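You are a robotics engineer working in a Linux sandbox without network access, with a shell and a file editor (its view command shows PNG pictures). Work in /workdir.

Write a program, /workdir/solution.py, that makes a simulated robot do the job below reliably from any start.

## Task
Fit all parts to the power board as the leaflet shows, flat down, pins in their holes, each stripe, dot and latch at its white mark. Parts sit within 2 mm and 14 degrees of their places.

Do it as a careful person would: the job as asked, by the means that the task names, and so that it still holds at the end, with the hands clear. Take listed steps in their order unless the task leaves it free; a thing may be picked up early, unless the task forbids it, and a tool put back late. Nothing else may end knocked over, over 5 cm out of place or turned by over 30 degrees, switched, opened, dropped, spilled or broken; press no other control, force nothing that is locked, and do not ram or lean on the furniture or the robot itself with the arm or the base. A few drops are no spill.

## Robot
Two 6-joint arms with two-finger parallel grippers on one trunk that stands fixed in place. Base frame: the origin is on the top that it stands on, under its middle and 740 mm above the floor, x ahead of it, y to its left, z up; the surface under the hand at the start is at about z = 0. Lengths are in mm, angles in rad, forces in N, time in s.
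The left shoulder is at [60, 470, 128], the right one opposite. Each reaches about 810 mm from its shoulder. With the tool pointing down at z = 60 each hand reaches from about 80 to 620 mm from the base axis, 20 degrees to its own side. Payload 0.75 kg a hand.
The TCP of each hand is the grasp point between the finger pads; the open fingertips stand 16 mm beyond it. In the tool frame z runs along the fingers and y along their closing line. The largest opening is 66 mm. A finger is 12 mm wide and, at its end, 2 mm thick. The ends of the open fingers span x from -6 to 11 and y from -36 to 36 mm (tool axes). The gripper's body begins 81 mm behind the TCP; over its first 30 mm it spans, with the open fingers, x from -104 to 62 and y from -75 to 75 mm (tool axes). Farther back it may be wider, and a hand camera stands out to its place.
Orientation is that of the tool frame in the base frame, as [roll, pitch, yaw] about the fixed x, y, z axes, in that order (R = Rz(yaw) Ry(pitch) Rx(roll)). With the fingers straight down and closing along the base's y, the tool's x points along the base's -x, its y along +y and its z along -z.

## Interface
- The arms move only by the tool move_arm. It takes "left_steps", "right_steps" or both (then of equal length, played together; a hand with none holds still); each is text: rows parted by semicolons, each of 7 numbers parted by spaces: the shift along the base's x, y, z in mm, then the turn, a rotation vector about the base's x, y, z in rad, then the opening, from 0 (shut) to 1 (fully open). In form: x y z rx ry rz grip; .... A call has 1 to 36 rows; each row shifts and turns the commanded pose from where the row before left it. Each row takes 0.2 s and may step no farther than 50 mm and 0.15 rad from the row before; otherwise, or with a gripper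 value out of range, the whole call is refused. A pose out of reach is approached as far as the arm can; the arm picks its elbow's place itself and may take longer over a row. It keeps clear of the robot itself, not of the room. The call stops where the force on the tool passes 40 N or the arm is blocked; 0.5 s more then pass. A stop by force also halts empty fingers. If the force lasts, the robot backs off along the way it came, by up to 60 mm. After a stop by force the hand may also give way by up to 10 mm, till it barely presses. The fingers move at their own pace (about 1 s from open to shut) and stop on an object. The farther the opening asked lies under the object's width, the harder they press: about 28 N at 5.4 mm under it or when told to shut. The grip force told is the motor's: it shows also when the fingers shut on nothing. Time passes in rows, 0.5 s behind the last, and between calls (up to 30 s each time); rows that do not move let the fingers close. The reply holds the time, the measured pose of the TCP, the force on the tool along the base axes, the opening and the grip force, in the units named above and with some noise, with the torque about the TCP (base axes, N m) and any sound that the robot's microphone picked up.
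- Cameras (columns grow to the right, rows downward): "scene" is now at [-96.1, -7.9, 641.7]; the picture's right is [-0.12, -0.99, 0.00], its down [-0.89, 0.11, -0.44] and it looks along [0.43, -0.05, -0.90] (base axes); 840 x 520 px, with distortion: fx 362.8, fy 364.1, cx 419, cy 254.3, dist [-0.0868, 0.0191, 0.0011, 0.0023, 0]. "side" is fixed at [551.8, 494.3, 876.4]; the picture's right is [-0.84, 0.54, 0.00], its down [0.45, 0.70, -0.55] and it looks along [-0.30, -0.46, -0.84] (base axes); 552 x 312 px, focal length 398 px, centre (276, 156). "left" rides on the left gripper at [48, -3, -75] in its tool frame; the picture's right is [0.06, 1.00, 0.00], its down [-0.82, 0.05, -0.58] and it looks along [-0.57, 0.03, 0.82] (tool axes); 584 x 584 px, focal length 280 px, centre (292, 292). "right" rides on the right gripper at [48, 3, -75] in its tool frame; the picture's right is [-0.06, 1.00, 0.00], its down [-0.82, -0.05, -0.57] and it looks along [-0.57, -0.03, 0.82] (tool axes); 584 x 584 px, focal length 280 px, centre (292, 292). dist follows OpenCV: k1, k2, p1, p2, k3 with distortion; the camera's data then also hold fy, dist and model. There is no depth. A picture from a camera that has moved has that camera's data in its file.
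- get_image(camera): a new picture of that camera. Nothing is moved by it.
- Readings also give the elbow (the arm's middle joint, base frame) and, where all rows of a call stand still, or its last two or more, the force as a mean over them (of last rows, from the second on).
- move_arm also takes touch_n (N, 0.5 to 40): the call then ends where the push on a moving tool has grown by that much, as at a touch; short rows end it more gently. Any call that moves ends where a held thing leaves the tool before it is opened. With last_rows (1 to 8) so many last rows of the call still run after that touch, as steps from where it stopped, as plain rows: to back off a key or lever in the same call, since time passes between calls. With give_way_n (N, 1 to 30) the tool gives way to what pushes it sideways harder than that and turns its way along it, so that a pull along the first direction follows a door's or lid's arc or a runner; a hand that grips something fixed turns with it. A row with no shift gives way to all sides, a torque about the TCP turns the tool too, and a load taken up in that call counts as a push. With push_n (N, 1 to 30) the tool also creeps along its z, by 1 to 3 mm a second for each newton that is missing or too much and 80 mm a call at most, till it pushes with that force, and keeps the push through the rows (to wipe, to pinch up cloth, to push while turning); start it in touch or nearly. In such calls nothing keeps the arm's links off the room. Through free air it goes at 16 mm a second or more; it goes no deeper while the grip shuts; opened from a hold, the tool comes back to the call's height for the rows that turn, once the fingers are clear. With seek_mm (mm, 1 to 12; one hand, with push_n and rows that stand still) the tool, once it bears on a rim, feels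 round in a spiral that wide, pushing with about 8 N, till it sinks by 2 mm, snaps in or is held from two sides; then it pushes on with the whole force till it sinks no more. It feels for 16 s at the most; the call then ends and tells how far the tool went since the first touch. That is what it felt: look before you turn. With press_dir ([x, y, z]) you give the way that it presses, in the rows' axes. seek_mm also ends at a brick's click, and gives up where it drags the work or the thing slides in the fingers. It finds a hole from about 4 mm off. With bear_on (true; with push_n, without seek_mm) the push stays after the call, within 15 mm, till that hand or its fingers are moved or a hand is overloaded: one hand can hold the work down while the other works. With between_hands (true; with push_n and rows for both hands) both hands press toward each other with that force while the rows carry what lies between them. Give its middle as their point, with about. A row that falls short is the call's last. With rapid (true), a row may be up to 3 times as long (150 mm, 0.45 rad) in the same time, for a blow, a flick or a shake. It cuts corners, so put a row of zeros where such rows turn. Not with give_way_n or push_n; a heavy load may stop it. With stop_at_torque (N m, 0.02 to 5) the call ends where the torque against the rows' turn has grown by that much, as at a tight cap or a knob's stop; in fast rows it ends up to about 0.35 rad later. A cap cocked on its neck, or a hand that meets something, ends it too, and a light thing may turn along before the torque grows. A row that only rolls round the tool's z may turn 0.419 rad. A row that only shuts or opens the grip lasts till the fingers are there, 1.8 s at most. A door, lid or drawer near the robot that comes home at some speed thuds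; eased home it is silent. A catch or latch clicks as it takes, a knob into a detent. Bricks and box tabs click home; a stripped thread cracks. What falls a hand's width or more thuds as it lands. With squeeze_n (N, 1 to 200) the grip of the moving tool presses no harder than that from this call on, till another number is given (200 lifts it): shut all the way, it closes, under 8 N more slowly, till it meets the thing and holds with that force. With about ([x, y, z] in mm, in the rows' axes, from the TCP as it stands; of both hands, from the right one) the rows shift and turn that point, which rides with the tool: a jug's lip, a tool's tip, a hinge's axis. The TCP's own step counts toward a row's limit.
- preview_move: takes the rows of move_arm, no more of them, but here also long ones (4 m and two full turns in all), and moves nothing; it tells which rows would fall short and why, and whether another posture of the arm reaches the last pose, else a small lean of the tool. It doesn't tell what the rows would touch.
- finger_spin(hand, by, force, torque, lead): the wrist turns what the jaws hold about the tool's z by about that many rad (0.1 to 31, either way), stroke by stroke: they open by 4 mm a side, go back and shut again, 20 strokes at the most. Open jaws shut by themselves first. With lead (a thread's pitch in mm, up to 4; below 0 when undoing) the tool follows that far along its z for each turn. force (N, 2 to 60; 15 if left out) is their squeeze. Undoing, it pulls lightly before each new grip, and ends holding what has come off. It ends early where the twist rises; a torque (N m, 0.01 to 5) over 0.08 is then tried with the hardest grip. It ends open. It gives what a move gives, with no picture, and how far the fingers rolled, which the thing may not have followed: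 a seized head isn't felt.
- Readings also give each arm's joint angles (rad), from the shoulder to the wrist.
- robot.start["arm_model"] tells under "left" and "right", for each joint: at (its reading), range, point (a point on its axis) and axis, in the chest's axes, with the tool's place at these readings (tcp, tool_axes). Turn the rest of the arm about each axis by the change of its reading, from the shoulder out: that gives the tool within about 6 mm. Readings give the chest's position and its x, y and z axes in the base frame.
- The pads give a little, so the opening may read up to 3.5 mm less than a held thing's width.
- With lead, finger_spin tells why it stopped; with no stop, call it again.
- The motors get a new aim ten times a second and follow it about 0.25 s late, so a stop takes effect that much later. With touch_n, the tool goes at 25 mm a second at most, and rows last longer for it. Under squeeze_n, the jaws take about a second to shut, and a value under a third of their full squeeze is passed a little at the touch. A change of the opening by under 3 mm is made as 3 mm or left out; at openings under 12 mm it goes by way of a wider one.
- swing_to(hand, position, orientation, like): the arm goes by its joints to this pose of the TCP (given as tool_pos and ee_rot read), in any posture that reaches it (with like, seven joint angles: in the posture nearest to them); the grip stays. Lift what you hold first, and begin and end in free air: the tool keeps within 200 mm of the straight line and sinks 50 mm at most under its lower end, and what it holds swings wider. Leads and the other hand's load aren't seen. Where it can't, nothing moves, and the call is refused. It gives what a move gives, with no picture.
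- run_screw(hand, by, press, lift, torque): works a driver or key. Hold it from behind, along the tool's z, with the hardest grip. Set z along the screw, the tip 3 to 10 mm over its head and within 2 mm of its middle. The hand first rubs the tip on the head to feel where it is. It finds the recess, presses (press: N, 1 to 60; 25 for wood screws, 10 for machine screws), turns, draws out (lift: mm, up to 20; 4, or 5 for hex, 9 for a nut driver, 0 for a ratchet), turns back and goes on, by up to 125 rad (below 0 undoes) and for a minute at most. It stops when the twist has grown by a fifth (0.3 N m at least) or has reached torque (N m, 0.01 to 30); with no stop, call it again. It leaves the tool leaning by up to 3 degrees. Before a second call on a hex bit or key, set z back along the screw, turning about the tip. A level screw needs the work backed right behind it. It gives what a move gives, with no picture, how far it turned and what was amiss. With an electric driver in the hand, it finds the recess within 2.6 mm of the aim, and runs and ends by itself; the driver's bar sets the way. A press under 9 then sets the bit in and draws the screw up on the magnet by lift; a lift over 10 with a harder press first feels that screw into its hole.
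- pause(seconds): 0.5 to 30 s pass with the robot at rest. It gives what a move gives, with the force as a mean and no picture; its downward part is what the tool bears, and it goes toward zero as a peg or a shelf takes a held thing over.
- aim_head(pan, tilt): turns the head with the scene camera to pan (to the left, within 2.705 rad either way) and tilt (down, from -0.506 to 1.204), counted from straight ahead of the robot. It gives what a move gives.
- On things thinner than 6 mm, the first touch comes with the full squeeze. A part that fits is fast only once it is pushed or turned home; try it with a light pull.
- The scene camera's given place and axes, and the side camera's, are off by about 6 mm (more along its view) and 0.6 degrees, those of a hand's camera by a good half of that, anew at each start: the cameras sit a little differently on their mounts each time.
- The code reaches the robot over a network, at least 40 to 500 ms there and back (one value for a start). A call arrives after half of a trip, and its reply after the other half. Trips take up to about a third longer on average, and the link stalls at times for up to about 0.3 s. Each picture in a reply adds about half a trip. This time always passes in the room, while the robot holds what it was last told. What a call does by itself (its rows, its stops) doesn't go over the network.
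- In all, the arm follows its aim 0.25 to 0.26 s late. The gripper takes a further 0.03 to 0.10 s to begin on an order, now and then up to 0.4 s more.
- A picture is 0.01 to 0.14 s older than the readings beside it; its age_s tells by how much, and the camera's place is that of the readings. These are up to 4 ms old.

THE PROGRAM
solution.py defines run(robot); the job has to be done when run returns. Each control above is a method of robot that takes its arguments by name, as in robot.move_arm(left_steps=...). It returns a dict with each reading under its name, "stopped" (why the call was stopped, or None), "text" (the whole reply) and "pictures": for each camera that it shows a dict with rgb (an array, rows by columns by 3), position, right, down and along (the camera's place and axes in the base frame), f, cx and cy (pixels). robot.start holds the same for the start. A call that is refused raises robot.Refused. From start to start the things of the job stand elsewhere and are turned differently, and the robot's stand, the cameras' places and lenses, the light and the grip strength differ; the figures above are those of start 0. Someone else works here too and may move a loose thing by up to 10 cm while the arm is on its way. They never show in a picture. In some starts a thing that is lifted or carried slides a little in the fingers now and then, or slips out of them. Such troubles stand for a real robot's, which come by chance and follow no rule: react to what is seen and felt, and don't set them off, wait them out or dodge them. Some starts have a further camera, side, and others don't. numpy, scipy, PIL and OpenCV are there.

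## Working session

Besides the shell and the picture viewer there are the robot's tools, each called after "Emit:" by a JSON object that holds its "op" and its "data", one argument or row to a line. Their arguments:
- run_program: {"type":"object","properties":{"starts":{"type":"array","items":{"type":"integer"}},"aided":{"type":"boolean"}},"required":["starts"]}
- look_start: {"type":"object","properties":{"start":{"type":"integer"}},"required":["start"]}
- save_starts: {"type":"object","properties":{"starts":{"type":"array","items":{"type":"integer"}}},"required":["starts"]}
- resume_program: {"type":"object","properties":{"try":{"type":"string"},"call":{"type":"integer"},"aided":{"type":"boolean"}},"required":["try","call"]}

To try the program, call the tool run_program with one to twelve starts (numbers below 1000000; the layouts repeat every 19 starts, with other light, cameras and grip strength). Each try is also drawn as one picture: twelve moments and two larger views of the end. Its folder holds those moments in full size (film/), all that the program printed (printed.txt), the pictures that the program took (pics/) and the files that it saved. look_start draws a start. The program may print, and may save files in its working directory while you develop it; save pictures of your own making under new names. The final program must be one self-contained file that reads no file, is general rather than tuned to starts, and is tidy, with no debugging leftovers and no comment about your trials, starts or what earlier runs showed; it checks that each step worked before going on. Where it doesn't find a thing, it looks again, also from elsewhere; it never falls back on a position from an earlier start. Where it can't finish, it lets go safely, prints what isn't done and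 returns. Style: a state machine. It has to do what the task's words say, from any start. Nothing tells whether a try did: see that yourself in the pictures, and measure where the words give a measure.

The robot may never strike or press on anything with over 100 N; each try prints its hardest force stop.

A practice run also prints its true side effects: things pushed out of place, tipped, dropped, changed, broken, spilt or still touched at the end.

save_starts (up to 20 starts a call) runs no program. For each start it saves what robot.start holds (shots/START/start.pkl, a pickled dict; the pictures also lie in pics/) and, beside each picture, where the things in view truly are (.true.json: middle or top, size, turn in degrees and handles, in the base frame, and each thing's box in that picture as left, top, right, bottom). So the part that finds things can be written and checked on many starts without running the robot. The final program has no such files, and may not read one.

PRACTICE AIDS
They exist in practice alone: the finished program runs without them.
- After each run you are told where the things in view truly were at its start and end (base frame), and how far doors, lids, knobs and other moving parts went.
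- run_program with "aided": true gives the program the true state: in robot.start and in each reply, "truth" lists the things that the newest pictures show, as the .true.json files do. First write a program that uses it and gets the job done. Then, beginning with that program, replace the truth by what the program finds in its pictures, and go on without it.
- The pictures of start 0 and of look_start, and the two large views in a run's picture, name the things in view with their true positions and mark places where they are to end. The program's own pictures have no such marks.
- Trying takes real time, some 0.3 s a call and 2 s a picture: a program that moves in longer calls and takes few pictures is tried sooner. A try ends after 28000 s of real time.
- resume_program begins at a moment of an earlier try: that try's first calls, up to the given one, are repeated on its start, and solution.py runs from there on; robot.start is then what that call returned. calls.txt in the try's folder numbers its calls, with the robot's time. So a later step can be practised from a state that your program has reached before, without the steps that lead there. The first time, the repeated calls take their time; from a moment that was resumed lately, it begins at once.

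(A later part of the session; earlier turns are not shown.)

```bash
cd /workdir; cat src/20_board.py src/30_parts.py; cat dev/harness.py dev/go.sh dev/build.py
```

```text
# ---------------------------------------------------------------- the board

BOARD_Z = 24.0
BOARD_HALF = np.array([120.0, 75.0])


@dataclass(frozen=True)
class Place:
    """A footprint: the part's kind, its middle on the board and its turn in degrees."""
    label: str
    kind: str
    at: tuple
    angle: float = 0.0

    @property
    def pose(self):
        return pose(rz(math.radians(self.angle)), (*self.at, 0))


PLACES = [
    Place('CN1', 'mains connector', (-100, -52)),
    Place('CN2', 'output connector', (103, 32), -90),
    Place('CN3', 'backlight connector', (103, -32), -90),
    Place('L2', 'drum choke', (26, -50)),
    Place('K1', 'relay', (-60, 6)),
    Place('L1', 'line choke', (-99, 40)),
    Place('CX1', 'film capacitor', (-99, -8)),
    Place('CX2', 'film capacitor', (-60, 52)),
    Place('T1', 'large transformer', (26, -2)),
    Place('T2', 'small transformer', (-58, -46)),
    Place('C2', 'small capacitor', (69, 51)),
    Place('C3', 'small capacitor', (69, 17)),
    Place('C4', 'small capacitor', (69, -17), 180),
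    Place('C5', 'small capacitor', (69, -51), 180),
    Place('C1', 'bulk capacitor', (-16, 40), 90),
    Place('D1', 'heat sink', (28, 52)),
    Place('Q1', 'heat sink', (-16, -16)),
]


def row_of(count, pitch, y=0.0):
    return [((k - (count - 1) / 2) * pitch, y) for k in range(count)]


PINS = {
    'mains connector': row_of(2, 8),
    'output connector': row_of(4, 6),
    'backlight connector': row_of(3, 6),
    'drum choke': row_of(2, 6),
    'relay': [(-3, 5), (7, 5), (-7, 0), (7, -5)],
    'line choke': row_of(2, 13, 5) + row_of(2, 13, -5),
    'film capacitor': row_of(2, 22.5),
    'large transformer': row_of(4, 5, 12) + row_of(2, 20, -12),
    'small transformer': row_of(3, 5, 7) + row_of(2, 10, -7),
    'small capacitor': row_of(2, 5),
    'bulk capacitor': row_of(2, 10),
    'heat sink': row_of(2, 26, 1) + row_of(3, 5.45, -6),
}
FRAMES = {
    'mains connector': (18, 12), 'output connector': (28, 12), 'backlight connector': (22, 12),
    'relay': (21, 18), 'line choke': (24, 19), 'film capacitor': (28, 13),
    'large transformer': (34, 32), 'small transformer': (22, 22), 'heat sink': (36, 20),
}
RINGS = {'drum choke': 8.5, 'small capacitor': 8.5, 'bulk capacitor': 14.5}
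TABS = {'mains connector': (-3, 6, 3, 9.5), 'output connector': (-3, 6, 3, 9.5),
        'backlight connector': (-3, 6, 3, 9.5), 'relay': (-13.5, -6, -10.5, 6)}
DOTS = {'large transformer': (-8, -18.2), 'small transformer': (-5, -13.2)}


def corners_of(x0, y0, x1, y1):
    return [(x0, y0), (x1, y0), (x1, y1), (x0, y1)]


class Print:
    """The white print of the board, drawn from its list of places, and its match to pictures."""
    HALF = BOARD_HALF + 12

    def __init__(self):
        step = 0.1
        sheet = np.full([2 * round(h / step) + 1 for h in self.HALF[::-1]], 200, np.uint8)
        keys = []

        def fill(T, outline, value):
            points = (carry(T, np.c_[outline, np.zeros(len(outline))])[:, :2] + self.HALF) / step
            cv2.fillPoly(sheet, [np.round(points * 16).astype(np.int32)], value, cv2.LINE_8, 4)

        def disc(centre, radius, start=0.0, end=2 * np.pi):
            angles = np.linspace(start, end, 60)
            return np.add(centre, radius * np.c_[np.cos(angles), np.sin(angles)])

        fill(pose(), corners_of(*-BOARD_HALF, *BOARD_HALF), 50)
        for place in PLACES:
            T, kind, spots = place.pose, place.kind, list(PINS[place.kind])
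            if kind in FRAMES:
                half = np.array(FRAMES[kind]) / 2
                fill(T, corners_of(*(-half - 0.3), *(half + 0.3)), 250)
                fill(T, corners_of(*(-half + 0.4), *(half - 0.4)), 50)
                spots += corners_of(*-half, *half)
            else:
                fill(T, disc((0, 0), RINGS[kind] + 0.3), 250)
                fill(T, disc((0, 0), RINGS[kind] - 0.4), 50)
                if kind != 'drum choke':
                    fill(T, disc((0, 0), RINGS[kind], np.pi / 2, 1.5 * np.pi), 250)
                    spots += [(0, RINGS[kind]), (0, -RINGS[kind])]
            if kind in TABS:
                fill(T, corners_of(*TABS[kind]), 250)
            if kind in DOTS:
                fill(T, disc(DOTS[kind], 1.6), 250)
            for pin in PINS[kind]:
                fill(T, disc(pin, 1.8), 200)
                fill(T, disc(pin, 0.9), 15)
            keys += list(carry(T, np.c_[spots, np.zeros(len(spots))]))
        self.keys = np.array(keys)
        self.middles = np.array([place.pose[:3, 3] for place in PLACES])
        sheet = sheet.astype(np.float32)
        self.sheets = {n * step: cv2.GaussianBlur(sheet, (0, 0), 2.5 + 0.35 * n)[::n, ::n].copy()
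                       for n in (5, 10, 30)}

    @staticmethod
    def whiteness(rgb):
        """0 on the board's brown, 1 on all that is white, grey or blue."""
        rgb = cv2.GaussianBlur(rgb.astype(np.float32), (0, 0), 0.6) + 6
        return np.clip((rgb[..., 2] / rgb[..., 0] - 0.4) / 0.4, 0, 1)

    def search(self, view, guess, reach, angles, scales=(1.0,)):
        """The best fit of the whole print near a guess: its score, pose and apparent scale."""
        step, best = 3.0, (-1.0, guess, 1.0)
        sheet, image = self.sheets[step], self.whiteness(view.rgb)
        for angle, scale in itertools.product(angles, scales):
            plane = guess @ pose(rz(angle))
            flat, valid = view.flatten(image, plane, (self.HALF + reach) * scale, step * scale / 2)
            flat[~valid] = 0.5
            scores = cv2.matchTemplate(cv2.pyrDown(flat), sheet, cv2.TM_CCOEFF_NORMED)
            _, score, _, at = cv2.minMaxLoc(scores)
            if score > best[0]:
                shift = (np.array(at) * step - reach) * scale
                best = (score, plane @ pose(p=(*shift, 0)), scale)
        return best

    def marks(self, view, board, coarse, reach):
        """Points of the print and the pixels where they show, sought within reach of their guess."""
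        step, radius, keys = (1.0, 17, self.middles) if coarse else (0.5, 9, self.keys)
        blue = view.rgb[..., 2].astype(np.float32)
        if coarse:
            blue = cv2.GaussianBlur(blue, (0, 0), 0.8)
        slack = math.ceil(reach / step)
        flat, valid = view.flatten(blue, board, self.HALF + slack * step, step)
        points, found = [], []
        for key in keys:
            x, y = np.round((key[:2] + self.HALF) / step).astype(int) - radius
            side = 2 * radius + 1
            window = np.s_[y:y + side + 2 * slack, x:x + side + 2 * slack]
            if not valid[y + slack:y + slack + side, x + slack:x + slack + side].all():
                continue
            scores = cv2.matchTemplate(flat[window], self.sheets[step][y:y + side, x:x + side],
                                       cv2.TM_CCOEFF_NORMED)
            _, score, _, (i, j) = cv2.minMaxLoc(scores)
            if score < (0.5 if coarse else 0.75) or not (0 < i < 2 * slack and 0 < j < 2 * slack):
                continue
            peak = [0.5 * (a - c) / min(a - 2 * b + c, -1e-6)
                    for a, b, c in (scores[j, i - 1:i + 2], scores[j - 1:j + 2, i])]
            points.append(key)
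            found.append(key + [*((np.array([i, j]) + peak - slack) * step), 0])
        if not points:
            return np.zeros((0, 3)), np.zeros((0, 2))
        return np.array(points), view.project(carry(board, found))

    def register(self, view, board, doubt):
        """Moves the view's camera, within its doubt (mm, rad), so that the print fits the picture.

        Gives the points of the print that fit and their pixels."""
        prior = view.pose
        stages = [(True, 9), (True, 4)] * (doubt[0] > 4) + [(False, 3)] + [(False, 1.5)]
        x = np.zeros(6)
        for coarse, reach in stages:
            points, pixels = self.marks(view, board, coarse, reach)
            if len(points) < 4:
                view.pose = prior
                return points[:0], pixels[:0]
            world, noise = carry(board, points), 1.5 if coarse else 0.3

            def misses(x):
                return view.project(world, prior @ small(x)) - pixels

            x = least_squares(lambda x: np.r_[misses(x).ravel() / noise, x / np.repeat(doubt, 3)], x,
                              loss='soft_l1', x_scale=np.repeat([1, 0.005], 3), ftol=1e-4).x
            view.pose = prior @ small(x)
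        good = np.linalg.norm(misses(x), axis=1) < 1.0
        return points[good], pixels[good]

    def track(self, view, board, near, reach):
        """The board's pose, slid so that its print fits the view near this point, and how many marks fit."""
        points, pixels = self.marks(view, board, False, reach)
        if len(points) < 3:
            return board, 0
        points = carry(board, points)
        misses, levers = (view.ground(pixels, BOARD_Z) - points)[:, :2], np.cross(EZ, points - near)[:, :2]
        A = np.concatenate([np.broadcast_to(np.eye(2), (len(points), 2, 2)), levers[..., None]], 2)
        weights, x = 1 / (0.2 ** 2 + (0.004 * lengths(levers)) ** 2), np.r_[np.median(misses, axis=0), 0]
        for width in (1.5, 0.8, 0.5, 0.4):
            trust = weights / (1 + (lengths(A @ x - misses) / width) ** 2) ** 2
            x = np.linalg.solve(np.einsum('n,nki,nkj->ij', trust, A, A) + np.diag([1, 1, 1e4]),
                                np.einsum('n,nki,nk->i', trust, A, misses))
        slide = pose(rz(x[2]), near + (*x[:2], 0)) @ pose(p=-near)
        return slide @ board, int((lengths(A @ x - misses) < 0.6).sum())


# ---------------------------------------------------------------- the parts' shapes

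PIN_LENGTH = 4.0


@dataclass
class Solid:
    """A convex solid between two rings of corners, with the colours of its sides and ends."""
    low: np.ndarray
    high: np.ndarray
    sides: list
    ends: tuple
    smooth: bool = False

    def faces(self):
        """Corners, outward normal and colour of each side, then of the two ends."""
        middle = (self.low + self.high).mean(0) / 2
        rings = [np.array([self.low[k - 1], self.low[k], self.high[k], self.high[k - 1]])
                 for k in range(len(self.low))] + [self.low, self.high]
        for ring, colour in zip(rings, [*self.sides, *self.ends]):
            normal = unit(np.cross(ring[1] - ring[0], ring[2] - ring[1]))
            yield ring, normal * np.sign(normal @ (ring[0] - middle)), colour


def prism(outline, low, high, colour, axis=2, ends=None, smooth=False):
    rings = [np.insert(np.array(outline, float), axis, level, axis=1) for level in (low, high)]
    sides = [colour] * len(outline) if isinstance(colour, str) else colour
    return Solid(*rings, sides, ends or (sides[0], sides[0]), smooth)


def box(x0, x1, y0, y1, z0, z1, colour):
    return prism(corners_of(x0, y0, x1, y1), z0, z1, colour)


def drum(centre, radius, low, high, colour, axis=2, ends=None, count=24):
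    angles = (np.arange(count) + 0.5) * 2 * np.pi / count
    outline = np.add(centre, radius * (1 + 3 / count ** 2) * np.c_[np.cos(angles), np.sin(angles)])
    return prism(outline, low, high, colour, axis, ends, smooth=True)


class Blocker:
    """Tells where rays meet a set of solids."""

    def __init__(self, solids):
        faces = [list(solid.faces()) for solid in solids]
        self.normals = np.array([n for group in faces for _, n, _ in group], np.float32)
        self.levels = np.array([n @ ring[0] for group in faces for ring, n, _ in group], np.float32)
        self.firsts = np.cumsum([0] + [len(group) for group in faces[:-1]])

    def entries(self, origins, directions):
        """How far along each ray it enters a solid first; infinite where it meets none."""
        room = self.levels - origins.astype(np.float32) @ self.normals.T
        rate = directions.astype(np.float32) @ self.normals.T + np.float32(1e-9)
        reach = room / rate
        enter = np.maximum.reduceat(np.where(rate < 0, reach, 0), self.firsts, axis=1).clip(0)
        leave = np.minimum.reduceat(np.where(rate > 0, reach, np.inf), self.firsts, axis=1)
        return np.where(enter < leave, enter, np.inf).min(1)

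    def inside(self, points, skin=0.0):
        """For each point and solid, whether the point lies in the solid."""
        return np.maximum.reduceat(points @ self.normals.T - self.levels, self.firsts, axis=1) < skin


def spread_directions(count):
    k = np.arange(count) + 0.5
    z, angle = 1 - 2 * k / count, k * 2.399963
    return np.c_[np.sqrt(1 - z * z) * np.cos(angle), np.sqrt(1 - z * z) * np.sin(angle), z]


def even_pick(weights, count):
    total = np.cumsum(weights)
    return np.searchsorted(total, (np.arange(count) * 0.618034 + 0.3) % 1 * total[-1])


class Shape:
    """A kind of part, with its pins down from z = 0, as samples of its faces, edges and pins."""
    DIRECTIONS = spread_directions(150)

    def __init__(self, kind, solids, half, is_round=False, two_way=False, mark=(0, 0, 0, 0),
                 sides=(EX, -EX, EY, -EY), poor=1.7):
        self.kind, self.round, self.two_way, self.mark = kind, is_round, two_way, mark
        self.sides, self.poor = sides, poor  # that it lies well on; the quality under which a fit is doubted
        self.low, self.high = np.array(half[0], float), np.array(half[1], float)
        self.middle, self.size = (self.low + self.high) / 2, self.high - self.low
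        self.radius = norm(self.size) / 2 + 1
        self.stands = np.ptp(PINS[kind], axis=0).min() >= 10  # on its own pins
        self.blocker = Blocker(solids)
        self.pins = np.array([(x, y, z) for x, y in PINS[kind] for z in (-1.0, -1.8, -2.6, -3.2)])
        tips = [(x, y, -PIN_LENGTH) for x, y in PINS[kind]]
        self.hull = np.vstack([ring for solid in solids for ring in (solid.low, solid.high)] + [tips])
        self.hull = self.hull[ConvexHull(self.hull).vertices]
        self.bulk = Blocker(solids + [box(x - 0.6, x + 0.6, y - 0.6, y + 0.6, -PIN_LENGTH, 0, 'metal')
                                      for x, y in PINS[kind]])
        self.sample_faces(solids, max(1.0, self.radius / 16))
        self.sample_edges(solids, max(1.0, self.radius / 16))
        self.few = even_pick(self.areas, 200)
        self.sketches = [np.array(column) for column in zip(*map(self.sketch, self.DIRECTIONS))]

    def sample_faces(self, solids, pitch):
        samples = []
        for ring, normal, colour in (face for solid in solids for face in solid.faces()):
            u = unit(ring[1] - ring[0])
            axes = np.array([u, np.cross(normal, u)])
            flat = ((ring - ring[0]) @ axes.T).astype(np.float32)
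            low, span = flat.min(0), np.ptp(flat, axis=0)
            if span.min() < 0.3:
                continue
            counts = np.maximum(1, np.round(span / pitch)).astype(int)
            for cell in np.ndindex(*counts):
                at = low + (np.array(cell) + 0.5) * span / counts
                if len(ring) == 4 or cv2.pointPolygonTest(flat, tuple(at), False) > 0:
                    samples.append((ring[0] + at @ axes, normal, np.prod(span / counts), colour))
        dots, normals, areas, colours = (np.array(column) for column in zip(*samples))
        free = ~self.blocker.inside(dots + 0.05 * normals).any(1)
        self.dots, self.normals, self.areas = dots[free], normals[free], areas[free]
        self.areas *= np.where(colours[free] == 'white', self.stress(self.dots), 1)
        self.colours, self.paint = np.unique(colours[free], return_inverse=True)

    def sample_edges(self, solids, pitch):
        samples = []
        for number, solid in enumerate(solids):
            faces, count = list(solid.faces()), len(solid.low)
            thin = norm(solid.high[0] - solid.low[0]) < 0.3
            for k in range(count):
                lines = [(solid.high[k - 1], solid.high[k], faces[k], faces[-1], False)]
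                if not thin:
                    after = faces[(k + 1) % count]
                    lines += [(solid.low[k - 1], solid.low[k], faces[k], faces[-2], False),
                              (solid.low[k], solid.high[k], faces[k], after,
                               solid.smooth and faces[k][2] == after[2])]
                for a, b, one, other, soft in lines:
                    steps = max(1, round(norm(b - a) / pitch))
                    samples += [(a + (b - a) * (t + 0.5) / steps, (b - a) / steps, one[1], other[1], soft,
                                 one[2] != other[2] or thin, number) for t in range(steps)]
        *columns, owner = (np.array(column) for column in zip(*samples))
        colours = np.array([solid.sides[0] for solid in solids])
        met = self.blocker.inside(columns[0], 0.02) & (owner[:, None] != np.arange(len(solids)))
        seam = (met & (colours[owner, None] == colours)).any(1) & ~columns[5]
        self.edges, self.along, self.one, self.other, self.soft, self.painted = (c[~seam] for c in columns)

    def stress(self, points):
        """A weight that favours the small mark which tells the part's way round."""
        return 1 + 2.0 * (np.linalg.norm(points - self.mark[:3], axis=1) < self.mark[3])

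    def seen(self, points, normals, eye):
        """How squarely each point faces the eye; 0 where it is hidden."""
        toward = eye - points
        toward /= np.linalg.norm(toward, axis=1, keepdims=True)
        facing = (toward * normals).sum(1).clip(0)
        front = facing > 0
        facing[front] *= np.isinf(self.blocker.entries(points[front] + 0.15 * normals[front], toward[front]))
        return facing

    def lines(self, eye):
        """The edge and pin samples that show from the eye: places, directions, weights, which are pins."""
        toward = eye - self.edges
        toward /= np.linalg.norm(toward, axis=1, keepdims=True)
        a, b = (toward * self.one).sum(1) > 0, (toward * self.other).sum(1) > 0
        index = np.flatnonzero((a != b) | (a & ~self.soft))
        lifted = self.edges + 0.12 * (a[:, None] * self.one + b[:, None] * self.other) + 0.2 * toward
        index = index[np.isinf(self.blocker.entries(lifted[index], toward[index]))]
        pins = self.pins[np.isinf(self.blocker.entries(self.pins, eye - self.pins))]
        weight = np.r_[(np.where((a != b) | self.painted, 1, 0.4) * self.stress(self.edges))[index],
                       np.full(len(pins), 3.0)]
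        return (np.vstack([self.edges[index], pins]), np.vstack([self.along[index], np.tile(EZ, (len(pins), 1))]),
                weight, np.arange(len(weight)) >= len(index))

    def sketch(self, direction):
        """A few samples that stand for the part's look from a direction."""
        normals, eye = self.normals[self.few], 1e4 * direction
        free = (self.seen(self.dots[self.few], normals, eye) > 0) | (normals @ direction <= 0)
        points, along, weight, _ = self.lines(eye)
        weight = weight * np.linalg.norm(np.cross(along, direction), axis=1)
        some = even_pick(weight, 80)
        return (free, points[some].T.astype(np.float32), along[some].T.astype(np.float32),
                weight.sum() / len(some))

    def look_alikes(self):
        """Turns about its middle that leave its outline much the same."""
        if self.round:
            turns = [rx(flip) @ rz(spin) for flip in (0, np.pi) for spin in np.arange(12) * np.pi / 6]
        else:
            turns = [R for R in np.round(Rotation.create_group('O').as_matrix())
                     if np.abs(np.abs(R) @ self.size / self.size - 1).max() < 0.45]
        return [pose(R, self.middle - R @ self.middle) for R in turns]


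def connector(kind, length, colour):
    x = length / 2
    solids = [box(0.05 - x, x - 0.05, -4.95, 4.95, 0.5, 13.9, colour), box(-2.9, 2.9, 4.95, 7, 7.3, 13.5, colour),
              box(1.25 - x, x - 1.25, -3.75, 3.75, 13.9, 14, 'dark ' + colour)]
    return Shape(kind, solids, ((-x, -5, 0), (x, 5, 14)), mark=(0, 7, 10.4, 3.6), sides=[-EY])


def capacitor(kind, radius, height, colour, stripe):
    sleeve = [stripe if abs(k - 12) <= 2 else colour for k in range(24)]
    body = drum((0, 0), radius - 0.2, 0.6, height - 0.6, sleeve, ends=('black', colour))
    rim = body.high[9:15, :2]
    solids = [body, drum((0, 0), 0.72 * radius, height - 0.15, height, 'metal'),
              prism([*rim, 0.74 * rim[-1], 0.74 * rim[0]], height - 0.6, height - 0.5, stripe)]
    return Shape(kind, solids, ((-radius, -radius, 0), (radius, radius, height)), is_round=True)


def transformer(kind, size, colour):
    x, y, z = size[0] / 2, size[1] / 2, size[2]
    half = [(0.65 * x, 4.8), (0.65 * x, z - 1.8), (0.65 * x - 1.4, z - 0.4)]
    dot = (-0.33 * x, -0.445 * y)
    solids = [box(-0.84 * x, 0.84 * x, 0.1 - y, y - 0.1, 0, 3.2, 'black'),
              prism(half + [(-a, b) for a, b in half[::-1]], 2.6 - y, y - 2.6, colour, axis=1),
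              box(0.1 - x, x - 0.1, -0.41 * y, 0.41 * y, 3.2, 0.83 * z, 'ferrite'),
              box(-x, x, -0.29 * y, 0.29 * y, 3.2, 0.83 * z + 0.1, colour),
              drum(dot, 1.95, z - 0.3, z - 0.2, 'white', count=10)]
    solids += [box(-0.84 * x, 0.84 * x, level - 0.85, level + 0.85, 3.2, 0.67 * z, 'black')
               for level in (0.95 - y, y - 0.95)]
    return Shape(kind, solids, ((-x, -y, 0), (x, y, z)), mark=(*dot, z, 2.3), sides=[EY, -EY])


@functools.cache
def shapes():
    choke = [box(-10.9, 10.9, -8.4, 8.4, 0, 3.4, 'black'), box(-10.9, 10.9, -1.9, 1.9, 19.4, 21.6, 'ferrite')]
    choke += [box(x - 0.55, x + 0.55, -8.2, 8.2, 3.4, 20, 'black') for x in (-8.5, 0, 8.5)]
    choke += [box(x - 0.9, x + 0.9, -1.9, 1.9, 3.4, 19.4, 'ferrite') for x in (-10, 10)]
    choke += [drum((0, 12), 7.35, x, x + 7.4, 'copper', axis=0, count=12) for x in (-7.95, 0.55)]
    sink = [box(-17, 17, -3.5, -0.2, 0, 32.3, 'aluminium'), box(-7.7, 7.7, -8.3, -3.5, 3.3, 24, 'black'),
            drum((0, 19), 2.8, -8.3, -9.6, 'metal', axis=1, count=10)]
    sink += [box(x - 0.8, x + 0.8, -0.2, 8.6, 0, 32.3, 'aluminium') for x in np.linspace(-16.2, 16.2, 7)]
    relay = [box(-9.3, 9.3, -7.8, 7.8, 0.2, 15.8, 'blue'), box(-9.1, -5.8, -6.3, 6.3, 15.8, 15.9, 'white')]
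    kinds = [
        connector('mains connector', 16, 'cream'),
        connector('output connector', 26, 'green'),
        connector('backlight connector', 20, 'red'),
        Shape('drum choke', [drum((0, 0), 6.1, 0.3, 16, 'black')], ((-6.5, -6.5, 0), (6.5, 6.5, 16)),
              is_round=True, two_way=True),
        Shape('relay', relay, ((-9.5, -8, 0), (9.5, 8, 16))),
        Shape('line choke', choke, ((-11, -8.5, 0), (11, 8.5, 22)), two_way=True, sides=[EY, -EY]),
        Shape('film capacitor', [box(-12.9, 12.9, -5.4, 5.4, 0.2, 19.9, 'yellow')],
              ((-13, -5.5, 0), (13, 5.5, 20)), two_way=True, sides=[EY, -EY]),
        transformer('large transformer', (32, 30, 26), 'amber'),
        transformer('small transformer', (20, 20, 18), 'teal'),
        capacitor('small capacitor', 6.5, 22, 'leaf', 'gold'),
        capacitor('bulk capacitor', 12.5, 35.5, 'brown', 'grey'),
        Shape('heat sink', sink, ((-17, -3.5, 0), (17, 8.5, 32.3)), sides=[EY], poor=1.1),
    ]
    return {shape.kind: shape for shape in kinds}
import pickle, time, os, glob, traceback
np.set_printoptions(precision=1,suppress=True,linewidth=190)
class Spy:
    def __init__(s,robot): s.r=robot; s.start=robot.start; s.Refused=robot.Refused; s.n=0; s.t=robot.start['time_s']
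    def __getattr__(s,name):
        def f(**k):
            s.n+=1; out=getattr(s.r,name)(**k); s.truth=out.get('truth') or getattr(s,'truth0',None); s.truth0=s.truth; s.t=out.get('time_s',s.t)
            if REC and 'left_tool_pos' in out: pickle.dump(('call',s.n,name,k,{a:b for a,b in out.items() if a not in('pictures','text','truth')}),REC)
            if out.get('stopped') or 'out of reach' in out.get('text',''): note('STOP',str(out.get('stopped'))[:150],'REACH' if 'out of reach' in out['text'] else '')
            return out
        return f
SPY=None; OUT=None; REC=None; T0=time.time(); STOP_AFTER=int(os.environ.get('STOP_AFTER',99))
def dump(job):
    ix=lambda L,x: None if x not in L else L.index(x)
    return dict(arms=[{k:v for k,v in a.__dict__.items() if k not in('robot','reply')} for a in job.arms],slits=[(b.pose,b.half) for b in job.room.slits],failures=job.room.failures,station=job.room.station,board=job.room.board,
        parts=[dict(p.__dict__,shape=p.shape.kind,place=ix(PLACES,p.place)) for p in job.room.parts],arm=ix(job.arms,job.arm),place=ix(PLACES,job.place),part=ix(job.room.parts,job.part),
        hold=job.hold,step=job.step and dict(job.step.__dict__,arm=job.arms.index(job.step.arm)),extra=getattr(job,'dump_extra',lambda:None)())
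def load(job,d):
    at=lambda L,i: None if i is None else L[i]
    for a,v in zip(job.arms,d['arms']): a.__dict__.update(v)
    job.room=Room(d['station'],d['board']); job.room.parts=[Part(**dict(p,shape=shapes()[p['shape']],place=at(PLACES,p['place']))) for p in d['parts']]
    job.room.slits=[Block(*b) for b in d['slits']]; job.room.failures=d['failures']
    job.arm,job.place,job.part,job.hold=at(job.arms,d['arm']),at(PLACES,d['place']),at(job.room.parts,d['part']),d['hold']
    job.step=d['step'] and Step(**dict(d['step'],arm=job.arms[d['step']['arm']]))
def note(*a,view=None,arm=None,fit=None,state=None,job=None):
    if SPY is None: return
    if view is not None: pickle.dump(('view',SPY.n,arm,{k:v for k,v in view.__dict__.items() if k!='rgb'}),REC)
    if fit is not None: pickle.dump(('fit',SPY.n,a[0],fit),REC)
    if state is not None:
        a=('==',state.__name__,job.place.label if job.place else '','t=%.0f cpu=%.0f real=%.0f'%(SPY.t,time.process_time(),time.time()-T0))
        if job.room and job.room.parts: pickle.dump(('state',SPY.n,SPY.t,state.__name__,dump(job)),REC)
        if state.__name__=='choose' and sum(bool(p.place) for p in job.room.parts)>=LIMIT: raise SystemExit
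        if time.time()-T0>REAL or os.path.exists('/workdir/STOP'): raise SystemExit
    if a: print(SPY.n,*[np.array(x) if isinstance(x,list) and x and isinstance(x[0],float) else x for x in a],file=OUT,flush=True)
    REC.flush()
def records(run):
    f=open(f'/workdir/runs/{run}/rec.pkl','rb')
    while True:
        try: yield pickle.load(f)
        except EOFError: return
def run(robot):
    global SPY,OUT,REC
    SPY=Spy(robot); OUT=open('out.txt','w'); REC=open('rec.pkl','wb'); job=Job(SPY)
    if robot.start['time_s']>0:
        r=[r for r in records(RESUME[0]) if r[0]=='state' and r[1]==RESUME[1]][-1]; load(job,r[4]); SPY.n=r[1]; job.prepare=getattr(job,r[3])
    try: job.run()
    except SystemExit: pass
    except Exception: note('CRASH',traceback.format_exc()); print(traceback.format_exc()[-600:])
    print('fitted',sum(bool(p.place) for p in job.room.parts),'setbacks',sum(job.setbacks.values()),'cpu %.0f'%time.process_time())
#!/bin/bash
# go.sh LIMIT REAL [RUN CALL]
cd /workdir/dev; rm -f /workdir/STOP; (cat harness.py; echo "LIMIT=$1; REAL=$2; RESUME=('$3',${4:-0})"; cat ${5:-/dev/null}) > /workdir/tmp/h.py; python3 build.py /workdir/tmp/h.py
import glob,sys,re
def core(debug=True):
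    s=''.join(open(f).read() for f in sorted(glob.glob('/workdir/src/[0-9]*.py')))
    if not debug: s=''.join(l for l in s.splitlines(True) if not l.rstrip().endswith('#D'))
    return s
if __name__=='__main__':
    s=core()
    open('/workdir/dev/core.py','w').write(s)
    if len(sys.argv)>1:
        s=core(False) if sys.argv[1]=='final' else s+'\n\n'+open(sys.argv[1]).read()
        open('/workdir/solution.py','w').write(s)
    compile(s,'s','exec'); print(len(s.splitlines()),'lines')
```

```bash
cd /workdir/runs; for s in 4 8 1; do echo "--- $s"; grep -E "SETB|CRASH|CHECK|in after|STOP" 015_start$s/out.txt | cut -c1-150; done
```

```text
--- 4
117 in after 1
149 in after 2
156 CHECK CN1 q 2.9 [  1.9  -0.7   0.6   0.2 -19.7   0.6]
156 SETBACK check it does not sit right
182 in after 1
189 CHECK CN1 q 2.8 [ 0.4 -1.2 -2.5 -4.8  5.5 -0.2]
241 in after 1
271 in after 1
278 CHECK CN2 q 3.8 [ 0.8  0.4 -1.3 -0.8 -0.4 -0.2]
304 in after 1
334 in after 1
341 CHECK CN3 q 4.5 [-0.1 -0.4 -1.2 -0.4  0.1  0.1]
390 in after 0
427 in after 4
434 CHECK L2 q 2.0 [ -0.1   0.9  -0.1  -1.2  -0.1 -16.3]
461 in after 1
468 CHECK K1 q 3.4 [ 0.5  0.  -1.2  1.5  0.8 -0.6]
494 in after 1
501 CHECK L1 q 3.5 [  0.1  -0.1   0.7   0.9   0.4 178.8]
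525 in after 0
553 in after 0
560 CHECK CX1 q 3.2 [ 0.1 -0.2 -0.3  0.7  1.5 -0. ]
585 in after 0
592 CHECK CX2 q 3.5 [ -0.1   0.1  -1.2   1.4   1.  178.9]
667 in after 0
674 CHECK T1 q 3.1 [ 0.3  0.5 -0.3  1.  -0.6 -0. ]
700 SETBACK insert the print is not to be seen
714 in after 2
721 CHECK T2 q 3.7 [ 0.2 -0.2 -0.4  0.6 -0.4 -0. ]
745 in after 0
--- 8
117 in after 1
147 in after 1
154 CHECK CN1 q 3.9 [ 0.9 -0.8 -0.9 -1.1 -1.3 -0.4]
171 SETBACK carry no free way
173 SETBACK carry no free way
185 in after 1
215 in after 1
222 CHECK CN2 q 3.4 [ 0.3  0.2 -1.  -0.5  0.6  0.1]
238 SETBACK carry no free way
240 SETBACK carry no free way
252 in after 1
282 in after 1
289 CHECK CN3 q 4.1 [ 1.4  0.1 -0.9 -0.5  1.4  0.1]
340 in after 1
390 in after 11
397 CHECK L2 q 2.0 [ 0.  -1.   0.5 -0.3 -0.3 36.2]
455 in after 4
462 CHECK K1 q 3.5 [ -2.8   6.2   2.3 -19.2 -12.7  14.8]
462 SETBACK check it does not sit right
486 in after 0
493 CHECK K1 q 3.6 [ 0.5 -0.4 -0.8  0.5  0.3 -0.3]
570 in after 1
577 CHECK L1 q 3.9 [   0.4    0.6    0.6   -0.6    2.7 -178.4]
630 in after 1
665 in after 3
672 CHECK CX1 q 3.5 [ 0.4  0.2 -0.7 -0.3  0.9 -0.9]
--- 1
92 in after 1
122 in after 1
129 CHECK CN1 q 3.4 [ 0.5  0.  -0.9  1.1 -0.2 -0.1]
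154 in after 0
161 CHECK CN2 q 4.0 [ 0.2  0.5 -1.6 -2.9 -0.  -0.1]
167 SETBACK grasp no free way
191 in after 0
223 in after 2
230 CHECK CN3 q 4.4 [-0.2 -0.1 -1.  -1.3 -0.3  0.6]
270 SETBACK grasp it is not where it was
318 SETBACK stand the pins did not drop in
351 SETBACK stand the pins did not drop in
384 SETBACK stand the pins did not drop in
417 SETBACK stand the pins did not drop in
450 SETBACK stand the pins did not drop in
483 SETBACK stand the pins did not drop in
516 SETBACK stand the pins did not drop in
```

```bash
cd /workdir/runs; sed -n 20,135p 015_start4/out.txt | cut -c1-170
```

```text
65 == choose  t=77 cpu=50 real=177
65 == examine CN1 t=77 cpu=50 real=177
72 examined mains connector q 4.8 last 4.7 tilt 90 [245.  299.4   5. ] moved [ 0.2 -0.  -0.2] 1
72 == grasp CN1 t=120 cpu=53 real=219
72 plan left cost 11.5 rest 0 open 26.9 closing [-1.  0.  0.] tilt 1
74  sight q 5.3 [ 0.3  0.1  0.  -0.   0.   0.4]
76  sight q 5.0 [-0.2  0.2  0.  -0.   0.  -0.1]
78  arrived [ 0.1  0.  -0.9] [ 0.  -0.2  0.6] dz 0.9 [ 0.4 -1.1  3.6]
79  sight q 4.9 [ 0.1 -0.2  0.   0.  -0.   0.2]
80  shut 14.9 of 15.9 30.5
82  hold q 4.8 [-0.3 -0.1 -0.1 -0.   1.7 -0.3] open 14.9
82 == carry CN1 t=132 cpu=54 real=237
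82 carry cost 10.1 rest 0 [242.9 160.5  18.9]
83 == set_down CN1 t=136 cpu=54 real=242
84  hold q 4.0 [-0.   0.1  0.  -0.1 -0.4 -0.1] open 14.9
84  miss [-1.1 -0.3 37.   0.5 -0.1  0.7] [-2.8  5.3 -0.9]
86  hold q 4.0 [-0.   0.   0.  -0.  -0.1 -0.1] open 14.9
86  miss [ 0.5  1.3 13.3 -0.1 -0.1 -0.3] [-0.3 -1.7  3.5]
88  down [ 0.8  0.7 -0.2 -0.4 -0.3 -0.2] [ 0.7 -0.7  6.9]
90  let go 26.9 [ 0.  -0.  -0.7] lift [ 0.6 -0.4  2.8 -0.5 -0.4 -0.1]
91 == choose CN1 t=144 cpu=54 real=253
91 == examine CN1 t=144 cpu=54 real=253
97 examined mains connector q 4.1 last 3.9 tilt 90 [249.8 158.   18.9] moved [0.  0.4 0. ] 1
97 == grasp CN1 t=154 cpu=54 real=267
97 plan left cost 7.4 rest 1 open 26.9 closing [ 1. -0.  0.] tilt 40
99  sight q 4.9 [-0.2 -0.1  0.   0.   0.   0.2]
101  sight q 5.1 [-0.1 -0.1  0.   0.   0.  -0.1]
103  arrived [ 1.1 -0.4 -1.4] [0.1 0.2 0.1] dz 1.8 [ 0.8 -0.9  2.2]
104  sight q 4.9 [ 0.  -0.1  0.   0.   0.  -0. ]
105  shut 14.9 of 15.9 30.9
107  hold q 5.1 [ 0.2  0.1  0.1 -0.1  0.5  0.1] open 14.9
107 == carry CN1 t=164 cpu=55 real=281
107 carry cost 4.0 rest 1 [433.5 255.7  14. ]
108 == stand CN1 t=169 cpu=55 real=287
109  hold q 1.8 [ 0.1 -0.2  0.   0.3  1.  -0.2] open 14.9
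109   slip? q 1.8 0.9886044265361313 [-0.3 -0.1  0.8  1.5  3.1 -0.2]
109  miss [-1.9  0.2 36.4 -1.7  0.   0. ] [ 1.  -2.5  2.3]
111  hold q 1.0 [0.1 0.  0.  0.1 0.7 0. ] open 14.9
111   slip? q 1.0 1.0261967962481837 [ 0.2  0.1 -0.2  0.1  1.9  0.1]
111  miss [ 0.3 -1.9 17.8 -1.  -0.4 -0.2] [-7.2  8.6  1.8]
113  hold q 0.8 [ 0.  -0.   0.   0.   0.1 -0. ] open 14.9
113  miss [ 0.5 -0.2  8.9 -1.2 -0.8 -0.4] [ 2.6 -2.9  1.4]
115  hold q 0.2 [-0.  -0.  -0.  -0.   0.6 -0.1] open 14.9
115   slip? q 0.2 1.0360253702999973 [-0.5 -0.   0.9  0.   1.4 -0.1]
115  miss [ 0.7  0.   3.4 -1.7 -1.1 -0.2] [ 1.  -1.7  3.1]
117  hold q -0.7 [0.  0.1 0.  0.  0.3 0.1] open 14.9
117   slip? q -0.8 1.191603351512972 [ 0.7  0.1 -0.8  0.1 -0.8  0.2]
117  miss [ 0.2 -0.  -1.6 -1.8 -1.3 -0.2] [ 1.3 -1.   6.5]
117 in after 1
120  let go 26.9 [ 0.1 -0.4 -1.5] lift [ 0.1  0.3 -5.  -0.1 -0.2  0.1]
121 == choose CN1 t=182 cpu=55 real=314
121 == examine CN1 t=182 cpu=55 real=314
127 examined mains connector q 3.6 last 3.8 tilt 3 [433.7 255.2  19.8] moved [ 0.3 -1.   1. ] 2
127 == grasp CN1 t=190 cpu=56 real=324
127 plan left cost 0.1 final open 26.9 closing [-1.  0.  0.] tilt 3
129  sight q 4.9 [-0.1  0.2 -0.   0.   0.   0.3]
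131  sight q 4.8 [ 0.1 -0.1  0.   0.   0.   0. ]
133  arrived [-0.2 -0.2  0.6] [-0.1  0.1 -0. ] dz -0.6 [ 1.5 -0.5  2.1]
134  sight q 4.7 [ 0.2 -0.2  0.   0.   0.  -0.1]
135  shut 14.9 of 15.9 31.0
137  hold q 4.4 [ 0.1 -0.1  0.  -0.   0.   0.1] open 14.9
137 == carry CN1 t=202 cpu=56 real=339
137 carry cost 0.0 final [303.5  62.5  24. ]
138 == insert CN1 t=205 cpu=56 real=342
139  board 38 [0.1 0.1 0. ]
139  hold q 1.6 [ 0.2 -0.   0.1  0.1  1.  -0.1] open 14.9
139   slip? q 1.6 1.0321992887465608 [ 0.6  0.  -0.3  0.1  3.1 -0.2]
139  miss [ 0.5 -0.3 38.5 -0.1  1.3  0.1] [-4.1  8.7 -1.1]
141  board 20 [-0.3  0.2  0. ]
141  hold q 1.7 [0.1 0.  0.  0.  1.  0. ] open 14.9
141  miss [-0.7  0.2 14.7  0.1  0.9  0.2] [ 1.1 -0.9  3.2]
143  board 15 [ 0.2 -0.3 -0. ]
143  hold q 1.6 [0.1 0.  0.  0.  1.2 0. ] open 14.9
143  miss [-1.1  0.7  7.7  0.1  1.   0.1] [ 0.1 -2.   2.8]
145  board 18 [ 0.3 -0.1  0. ]
145  hold q 1.3 [ 0.1 -0.   0.   0.   1.3  0. ] open 14.9
145  miss [-0.9  0.2  2.9  0.3  1.2  0. ] [-5.   7.4  3.8]
147  board 20 [-0.3  0.1 -0. ]
147  hold q 1.2 [ 0.1 -0.   0.   0.   1.3  0. ] open 14.9
147   slip? q 1.1 0.9968330851394003 [ 0.6  0.  -0.7 -0.   2.   0.2]
147  miss [ 0.1 -0.9  2.7  0.1  1.2  0. ] [-5.1  7.5  7.4]
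149  board 20 [0.  0.1 0. ]
149  hold q 0.9 [-0.  -0.  -0.  -0.  -0.   0.1] open 14.9
149   slip? q 0.7 0.9039706971423139 [ 1.2  0.  -1.6 -0.1  3.3  0.1]
149  miss [ 0.6 -0.5 -1.3  0.   1.  -0. ] [-0.4 -0.8  2.5]
149 in after 2
152  let go 22.9 [-0.4  0.7 -3.2] lift [-0.7  1.4 -5.4  0.2  0.1 -0. ]
153 == check CN1 t=220 cpu=57 real=374
156 CHECK CN1 q 2.9 [  1.9  -0.7   0.6   0.2 -19.7   0.6]
156 SETBACK check it does not sit right
156 == recover CN1 t=224 cpu=57 real=379
156 == choose CN1 t=224 cpu=57 real=379
156 == examine CN1 t=224 cpu=57 real=379
162 examined mains connector q 2.7 last 2.8 tilt 7 [305.1  62.1  29.3] moved [-0.2  0.2 -2.3] 13
162 == grasp CN1 t=232 cpu=57 real=389
162 plan left cost 0.5 final open 26.9 closing [-1.  0.  0.] tilt 7
164  sight q 3.4 [-0.   0.  -0.   0.   0.  -0.2]
166  sight q 2.0 [ 0.1 -0.3  0.   0.   0.  -0.3]
168  arrived [-0.2 -0.5 -0.6] [0.2 0.3 0.4] dz 0.6 [ 0.9 -2.3  2.6]
169  sight q 1.4 [ 0.   0.   0.  -0.   0.   0.1]
170  shut 15.0 of 15.9 31.4
172  hold q 1.7 [-0.3 -0.3 -0.2 -0.2  1.4  0. ] open 15.0
172   slip? q 1.7 1.122898956214112 [ 0.8 -0.2 -1.6 -0.8  5.8  0.9]
172 == carry CN1 t=241 cpu=58 real=402
172 carry cost 0.0 final [303.4  62.5  24. ]
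173 == insert CN1 t=242 cpu=58 real=404
174  board 34 [ 0.  -0.2 -0. ]
174  hold q 1.3 [-0.1 -0.  -0.  -0.1  0.5  0.1] open 15.0
174  miss [ 1.8  0.6 40.1 -0.   0.2 -0.1] [ 0.9 -0.5 -3.9]
176  board 21 [ 0.  -0.1  0. ]
176  hold q 1.2 [-0.  -0.1 -0.  -0.1  0.6  0.1] open 15.0
176   slip? q 1.5 1.3283779211568478 [ 1.   0.1 -1.3 -0.4  3.8  1. ]
176  miss [-3.7  1.1 17.1  0.6  3.6 -0.8] [ 1.7 -0.3  2.8]
178  board 16 [ 0.   0.2 -0. ]
178  hold q 1.4 [ 0.   0.   0.  -0.1  0.2  0.1] open 15.0
178  miss [-0.5  0.8  3.4  1.3  4.2 -0.9] [-3.4  6.9  1.2]
```

```bash
cd /workdir/runs; awk '$1>=397 && $1<=463' 015_start8/out.txt | cut -c1-150; echo; awk '$1>=154 && $1<=175' 015_start8/out.txt | cut -c1-150
```

```text
397 CHECK L2 q 2.0 [ 0.  -1.   0.5 -0.3 -0.3 36.2]
397 == choose L2 t=582 cpu=66 real=893
397 == examine K1 t=582 cpu=66 real=893
404 examined relay q 3.7 last 3.5 tilt 2 [49.7 73.8 12.5] moved [-0.4 -0.1  0.2] 2
404 == grasp K1 t=602 cpu=67 real=912
404 plan left cost 4.1 rest 1 open 26.6 closing [0. 1. 0.] tilt 40
406  sight q 4.0 [ 0.1 -0.1 -0.   0.   0.   0.1]
408  sight q 4.0 [-0.4 -0.  -0.   0.  -0.   0.1]
410  arrived [-0.1  1.2  0.4] [ 0.3 -0.1  0.3] dz -0.4 [ 0.  -1.7  3.9]
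411  sight q 4.0 [ 0.2 -0.1 -0.  -0.  -0.   0.1]
412  shut 14.4 of 15.6 27.0
414  hold q 3.9 [ 0.1 -0.4  0.   0.1 -1.8 -0.3] open 14.4
414 == carry K1 t=617 cpu=67 real=926
414 carry cost 3.4 rest 1 [276.  227.5  18. ]
415 == set_down K1 t=620 cpu=67 real=929
416  hold q 3.8 [-0.1 -0.1  0.   0.  -0.4 -0.1] open 14.4
416  miss [-0.4  0.6 38.3  0.3 -0.9  0.4] [-7.3  5.9 -0.1]
418  hold q 3.8 [-0.1 -0.1  0.   0.  -0.4 -0. ] open 14.4
418  miss [-0.4  0.2 13.1 -0.   0.5 -0.2] [ 1.6 -0.5  3.3]
420  down [ 1.5  1.   0.5  0.1  0.7 -0. ] [ 0.8 -2.1  2.3]
422  let go 26.5 [ 1.2  0.6 -1.2] lift [ 0.5 -1.2  2.2 -0.2 -0.5  0.4]
423 == choose K1 t=628 cpu=67 real=938
423 == examine K1 t=628 cpu=67 real=938
429 examined relay q 3.2 last 2.9 tilt 2 [277.9 229.3  25.9] moved [ 0.3  0.9 -0.6] 3
429 == grasp K1 t=635 cpu=68 real=946
429 plan left cost 0.0 final open 26.6 closing [0. 1. 0.] tilt 2
431  sight q 3.6 [ 0.  -0.  -0.  -0.  -0.1  0.2]
433  sight q 3.4 [ 0.2 -0.1 -0.  -0.  -0.   0.1]
435  arrived [ 0.3  0.  -0.4] [-0.   0.1  0.2] dz 0.4 [ 1.1 -1.   3.6]
436  sight q 3.3 [-0.  -0.1 -0.  -0.1 -0.1  0. ]
437  shut 14.4 of 15.6 27.4
439  hold q 3.4 [-0.4 -0.3 -0.2  0.  -0.5 -0. ] open 14.4
439 == carry K1 t=647 cpu=68 real=959
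439 carry cost 0.0 final [310.  -32.8  24. ]
440 == insert K1 t=652 cpu=68 real=963
441  board 44 [ 0.  -0.1  0.3]
441  hold q 3.0 [-0.2  0.  -0.   0.  -0.5  0. ] open 14.4
441  miss [ 0.1 -0.9 37.2  0.   0.2 -0.1] [-6.2 15.  -2.5]
443  board 47 [ 0.2 -0.2  0. ]
443  hold q 3.0 [-0.2  0.1 -0.  -0.1 -0.5  0. ] open 14.4
443  miss [-1.5 -0.1 19.1 -0.2 -0.1 -0.1] [  6.9 -14.9   0.5]
445  board 43 [-0.1  0.1 -0. ]
445  hold q 3.0 [-0.2  0.  -0.  -0.  -0.4  0.1] open 14.4
445  miss [ 0.1 -0.7 13.4 -0.6 -0.3 -0.1] [  5.8 -11.9   1. ]
447  board 41 [-0.   0.1  0. ]
447  hold q 2.8 [-0.1  0.  -0.1 -0.  -0.  -0. ] open 14.4
447  miss [ 0.6 -0.7  5.5 -0.8 -0.8  0. ] [  4.2 -10.3   1.1]
449  board 40 [ 0.  -0.2 -0. ]
449  hold q 2.8 [-0.1  0.1 -0.1 -0.  -0.1  0.1] open 14.4
449  miss [ 1.1 -1.7  2.9 -1.5 -1.2  0.2] [ 5.8 -9.9  7. ]
451  board 40 [-0.1 -0.2  0. ]
451  hold q 2.8 [-0.1  0.1 -0.1 -0.1  0.   0. ] open 14.4
451  miss [ 0.8 -0.9  3.2 -1.9 -1.6  0.4] [  6.7 -11.3   5.5]
453  board 41 [-0.   0.4  0. ]
453  hold q 2.9 [-0.1  0.1 -0.   0.   0.   0. ] open 14.4
453  miss [-0.6  0.6  1.6 -1.7 -1.6  0.4] [  4.7 -10.6   2.7]
455  board 42 [-0.  -0.1  0. ]
455  hold q 2.7 [-0.2  0.1 -0.  -0.  -0.4  0.1] open 14.4
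455   slip? q 2.5 0.9604369235474635 [ 1.2  0.1 -1.5 -0.1  2.7  0.1]
455  miss [-0.8  0.3 -1.  -2.5 -1.5  0.2] [  4.9 -12.9  10.3]
455 in after 4
458  let go 22.6 [-0.5  1.1 -0.9] lift [-1.2  3.3 -8.8  0.6  0.1 -0.1]
459 == check K1 t=675 cpu=69 real=1023
462 CHECK K1 q 3.5 [ -2.8   6.2   2.3 -19.2 -12.7  14.8]
462 SETBACK check it does not sit right
462 == recover K1 t=680 cpu=69 real=1029
462 == choose K1 t=680 cpu=69 real=1029
462 == examine K1 t=680 cpu=69 real=1029

154 CHECK CN1 q 3.9 [ 0.9 -0.8 -0.9 -1.1 -1.3 -0.4]
154 == choose CN1 t=243 cpu=48 real=376
154 == examine CN2 t=243 cpu=48 real=376
161 examined output connector q 4.4 last 4.3 tilt 93 [ 320.8 -388.2    5.1] moved [0.2 0.6 0.9] 2
161 == grasp CN2 t=256 cpu=51 real=391
161 plan right cost 10.3 rest 1 open 36.9 closing [-1.  0.  0.] tilt 49
163  sight q 4.0 [ 0.7 -0.  -0.  -0.1 -0.   0.6]
165  sight q 4.1 [ 0.1 -0.   0.  -0.1 -0.   0.1]
167  arrived [0.  0.2 0.5] [ 0.4 -0.4  0.2] dz -0.4 [ 2.9 -1.7  3.9]
168  sight q 4.5 [ 0.2 -0.2  0.1 -0.1 -0.1  0. ]
169  shut 25.0 of 25.9 26.6
171  hold q 4.1 [-0.2 -0.1 -0.1 -0.1  1.9  0.1] open 25.0
171 == carry CN2 t=273 cpu=51 real=407
171 carry cost 5.8 rest 1 [ 386.3 -337.    14. ]
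171 SETBACK carry no free way
171 == recover CN2 t=273 cpu=51 real=407
173  hold q 4.6 [ 0.1 -0.  -0.   0.   0.6 -0. ] open 25.0
173 == carry CN2 t=275 cpu=51 real=410
173 carry cost 5.8 rest 1 [ 386.3 -337.    14. ]
173 SETBACK carry no free way
173 == recover CN2 t=275 cpu=51 real=410
175  hold q 4.4 [ 0.1 -0.  -0.   0.   0.6  0. ] open 25.0
175 == carry CN2 t=277 cpu=51 real=413
175 carry cost 5.8 rest 1 [ 386.3 -337.    14. ]
```

```bash
cd /workdir; cat dev/rv.py; cat tmp/k1.py; free -m
```

```text
"""Helpers to look at a run: views by call number, overlays of fits."""
from data import *
def records(run):
    f=open(f'/workdir/runs/{run}/rec.pkl','rb')
    while True:
        try: yield pickle.load(f)
        except Exception: return
def loadrun(run):
    R=list(records(run)); files=sorted([f for f in glob.glob(f'/workdir/runs/{run}/pics/*.png') if f.endswith(('left.png','right.png'))],key=lambda f:int(os.path.basename(f).split('_')[0]))
    files=[f for f in files if int(os.path.basename(f).split('_')[0])>0]
    vs=[r for r in R if r[0]=='view']; files=files[len(files)-len(vs):] if len(files)>len(vs) else files
    V={}
    for r,f in zip(vs,files):
        v=Lazy(); v.__dict__.update(r[3]); v.file=f; v.name=r[2]; v.n=r[1]; V[r[1]]=v
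    return R,V
class Lazy(View):
    def __init__(s): pass
    def rgb(s): return np.ascontiguousarray(cv2.imread(s.file)[:,:,::-1])
def full(v,scale=1):
    im=np.ascontiguousarray(cv2.resize(v.rgb[::-1,::-1,::-1],None,fx=scale,fy=scale,interpolation=cv2.INTER_AREA if scale<1 else cv2.INTER_CUBIC)); cv2.putText(im,str(v.n),(3,14),0,.5,(0,255,255)); return im
def state_at(R,n):
    return [r for r in R if r[0]=='state' and r[1]<=n][-1]
if __name__=='__main__':
    # rv.py RUN full n n n | rv.py RUN fit n n n (all views of the fit)
    R,V=loadrun(sys.argv[1]); mode=sys.argv[2]; ns=[int(x) for x in sys.argv[3:]]; ims=[]
    if mode in('full','half'):
        ims=[full(V[max(k for k in V if k<=n)],1 if mode=='full' else .6) for n in ns]; cols=3 if mode=='full' else 4
    else:
        for r in R:
            if r[0]=='fit' and r[1] in ns:
                kind,T,k=r[3]
                for v in [V[n] for n in sorted(V) if n<=r[1]][-k:]:
                    ims+=[overlay(v,shapes()[kind],T,230,shapes()[kind].radius+9,text=f'{v.n} {r[2][:14]}',lines=l) for l in ((0,1) if mode=='fit' else (1,))]
        cols=6
    mont(ims,'/workdir/tmp/a.png',min(cols,len(ims)),False)
from rv import *
R=list(records('020_start2')); C=[r for r in R if r[0]=='call']
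st=pickle.load(open('/workdir/shots/2/start.pkl','rb')); arm=Arm(Fake(st),'right')
def tq(o):
    q=np.delete(o['right_joint angles'],2); T=forward(-1,q); J=arm.jacobian(q,T[:3,3])[:,6:12]
    return q,-(J.T@np.r_[np.array(o['right_wrist_force'])/1000,o['right_torque']])
# integrate the command from a stop (command = measured)
cmd=None; rows=[]
for r in C:
    o=r[4]; q,t=tq(o)
    if o.get('stopped'): cmd=forward(-1,q); print(r[1],'stop',t); continue
    if cmd is None: continue
    if r[2]=='move_arm' and 'right_steps' in r[3]:
        for s in r[3]['right_steps'].split(';'):
            s=np.array(s.split(),float); cmd=moved(cmd,s[:3],s[3:6])
    e=inverse(-1,cmd)-q
    if r[1]>158: rows.append((r[1],q,e,t,r[2]))
for n,q,e,t,k in rows[-62:]: print(n,k[:2],(e*1000).round(0),t.round(2),q[:3].round(2))
pickle.dump(rows,open('/workdir/tmp/k.pkl','wb'))
               total        used        free      shared  buff/cache   available
Mem:            3984         368        3549          13         298        3616
Swap:              0           0           0
```

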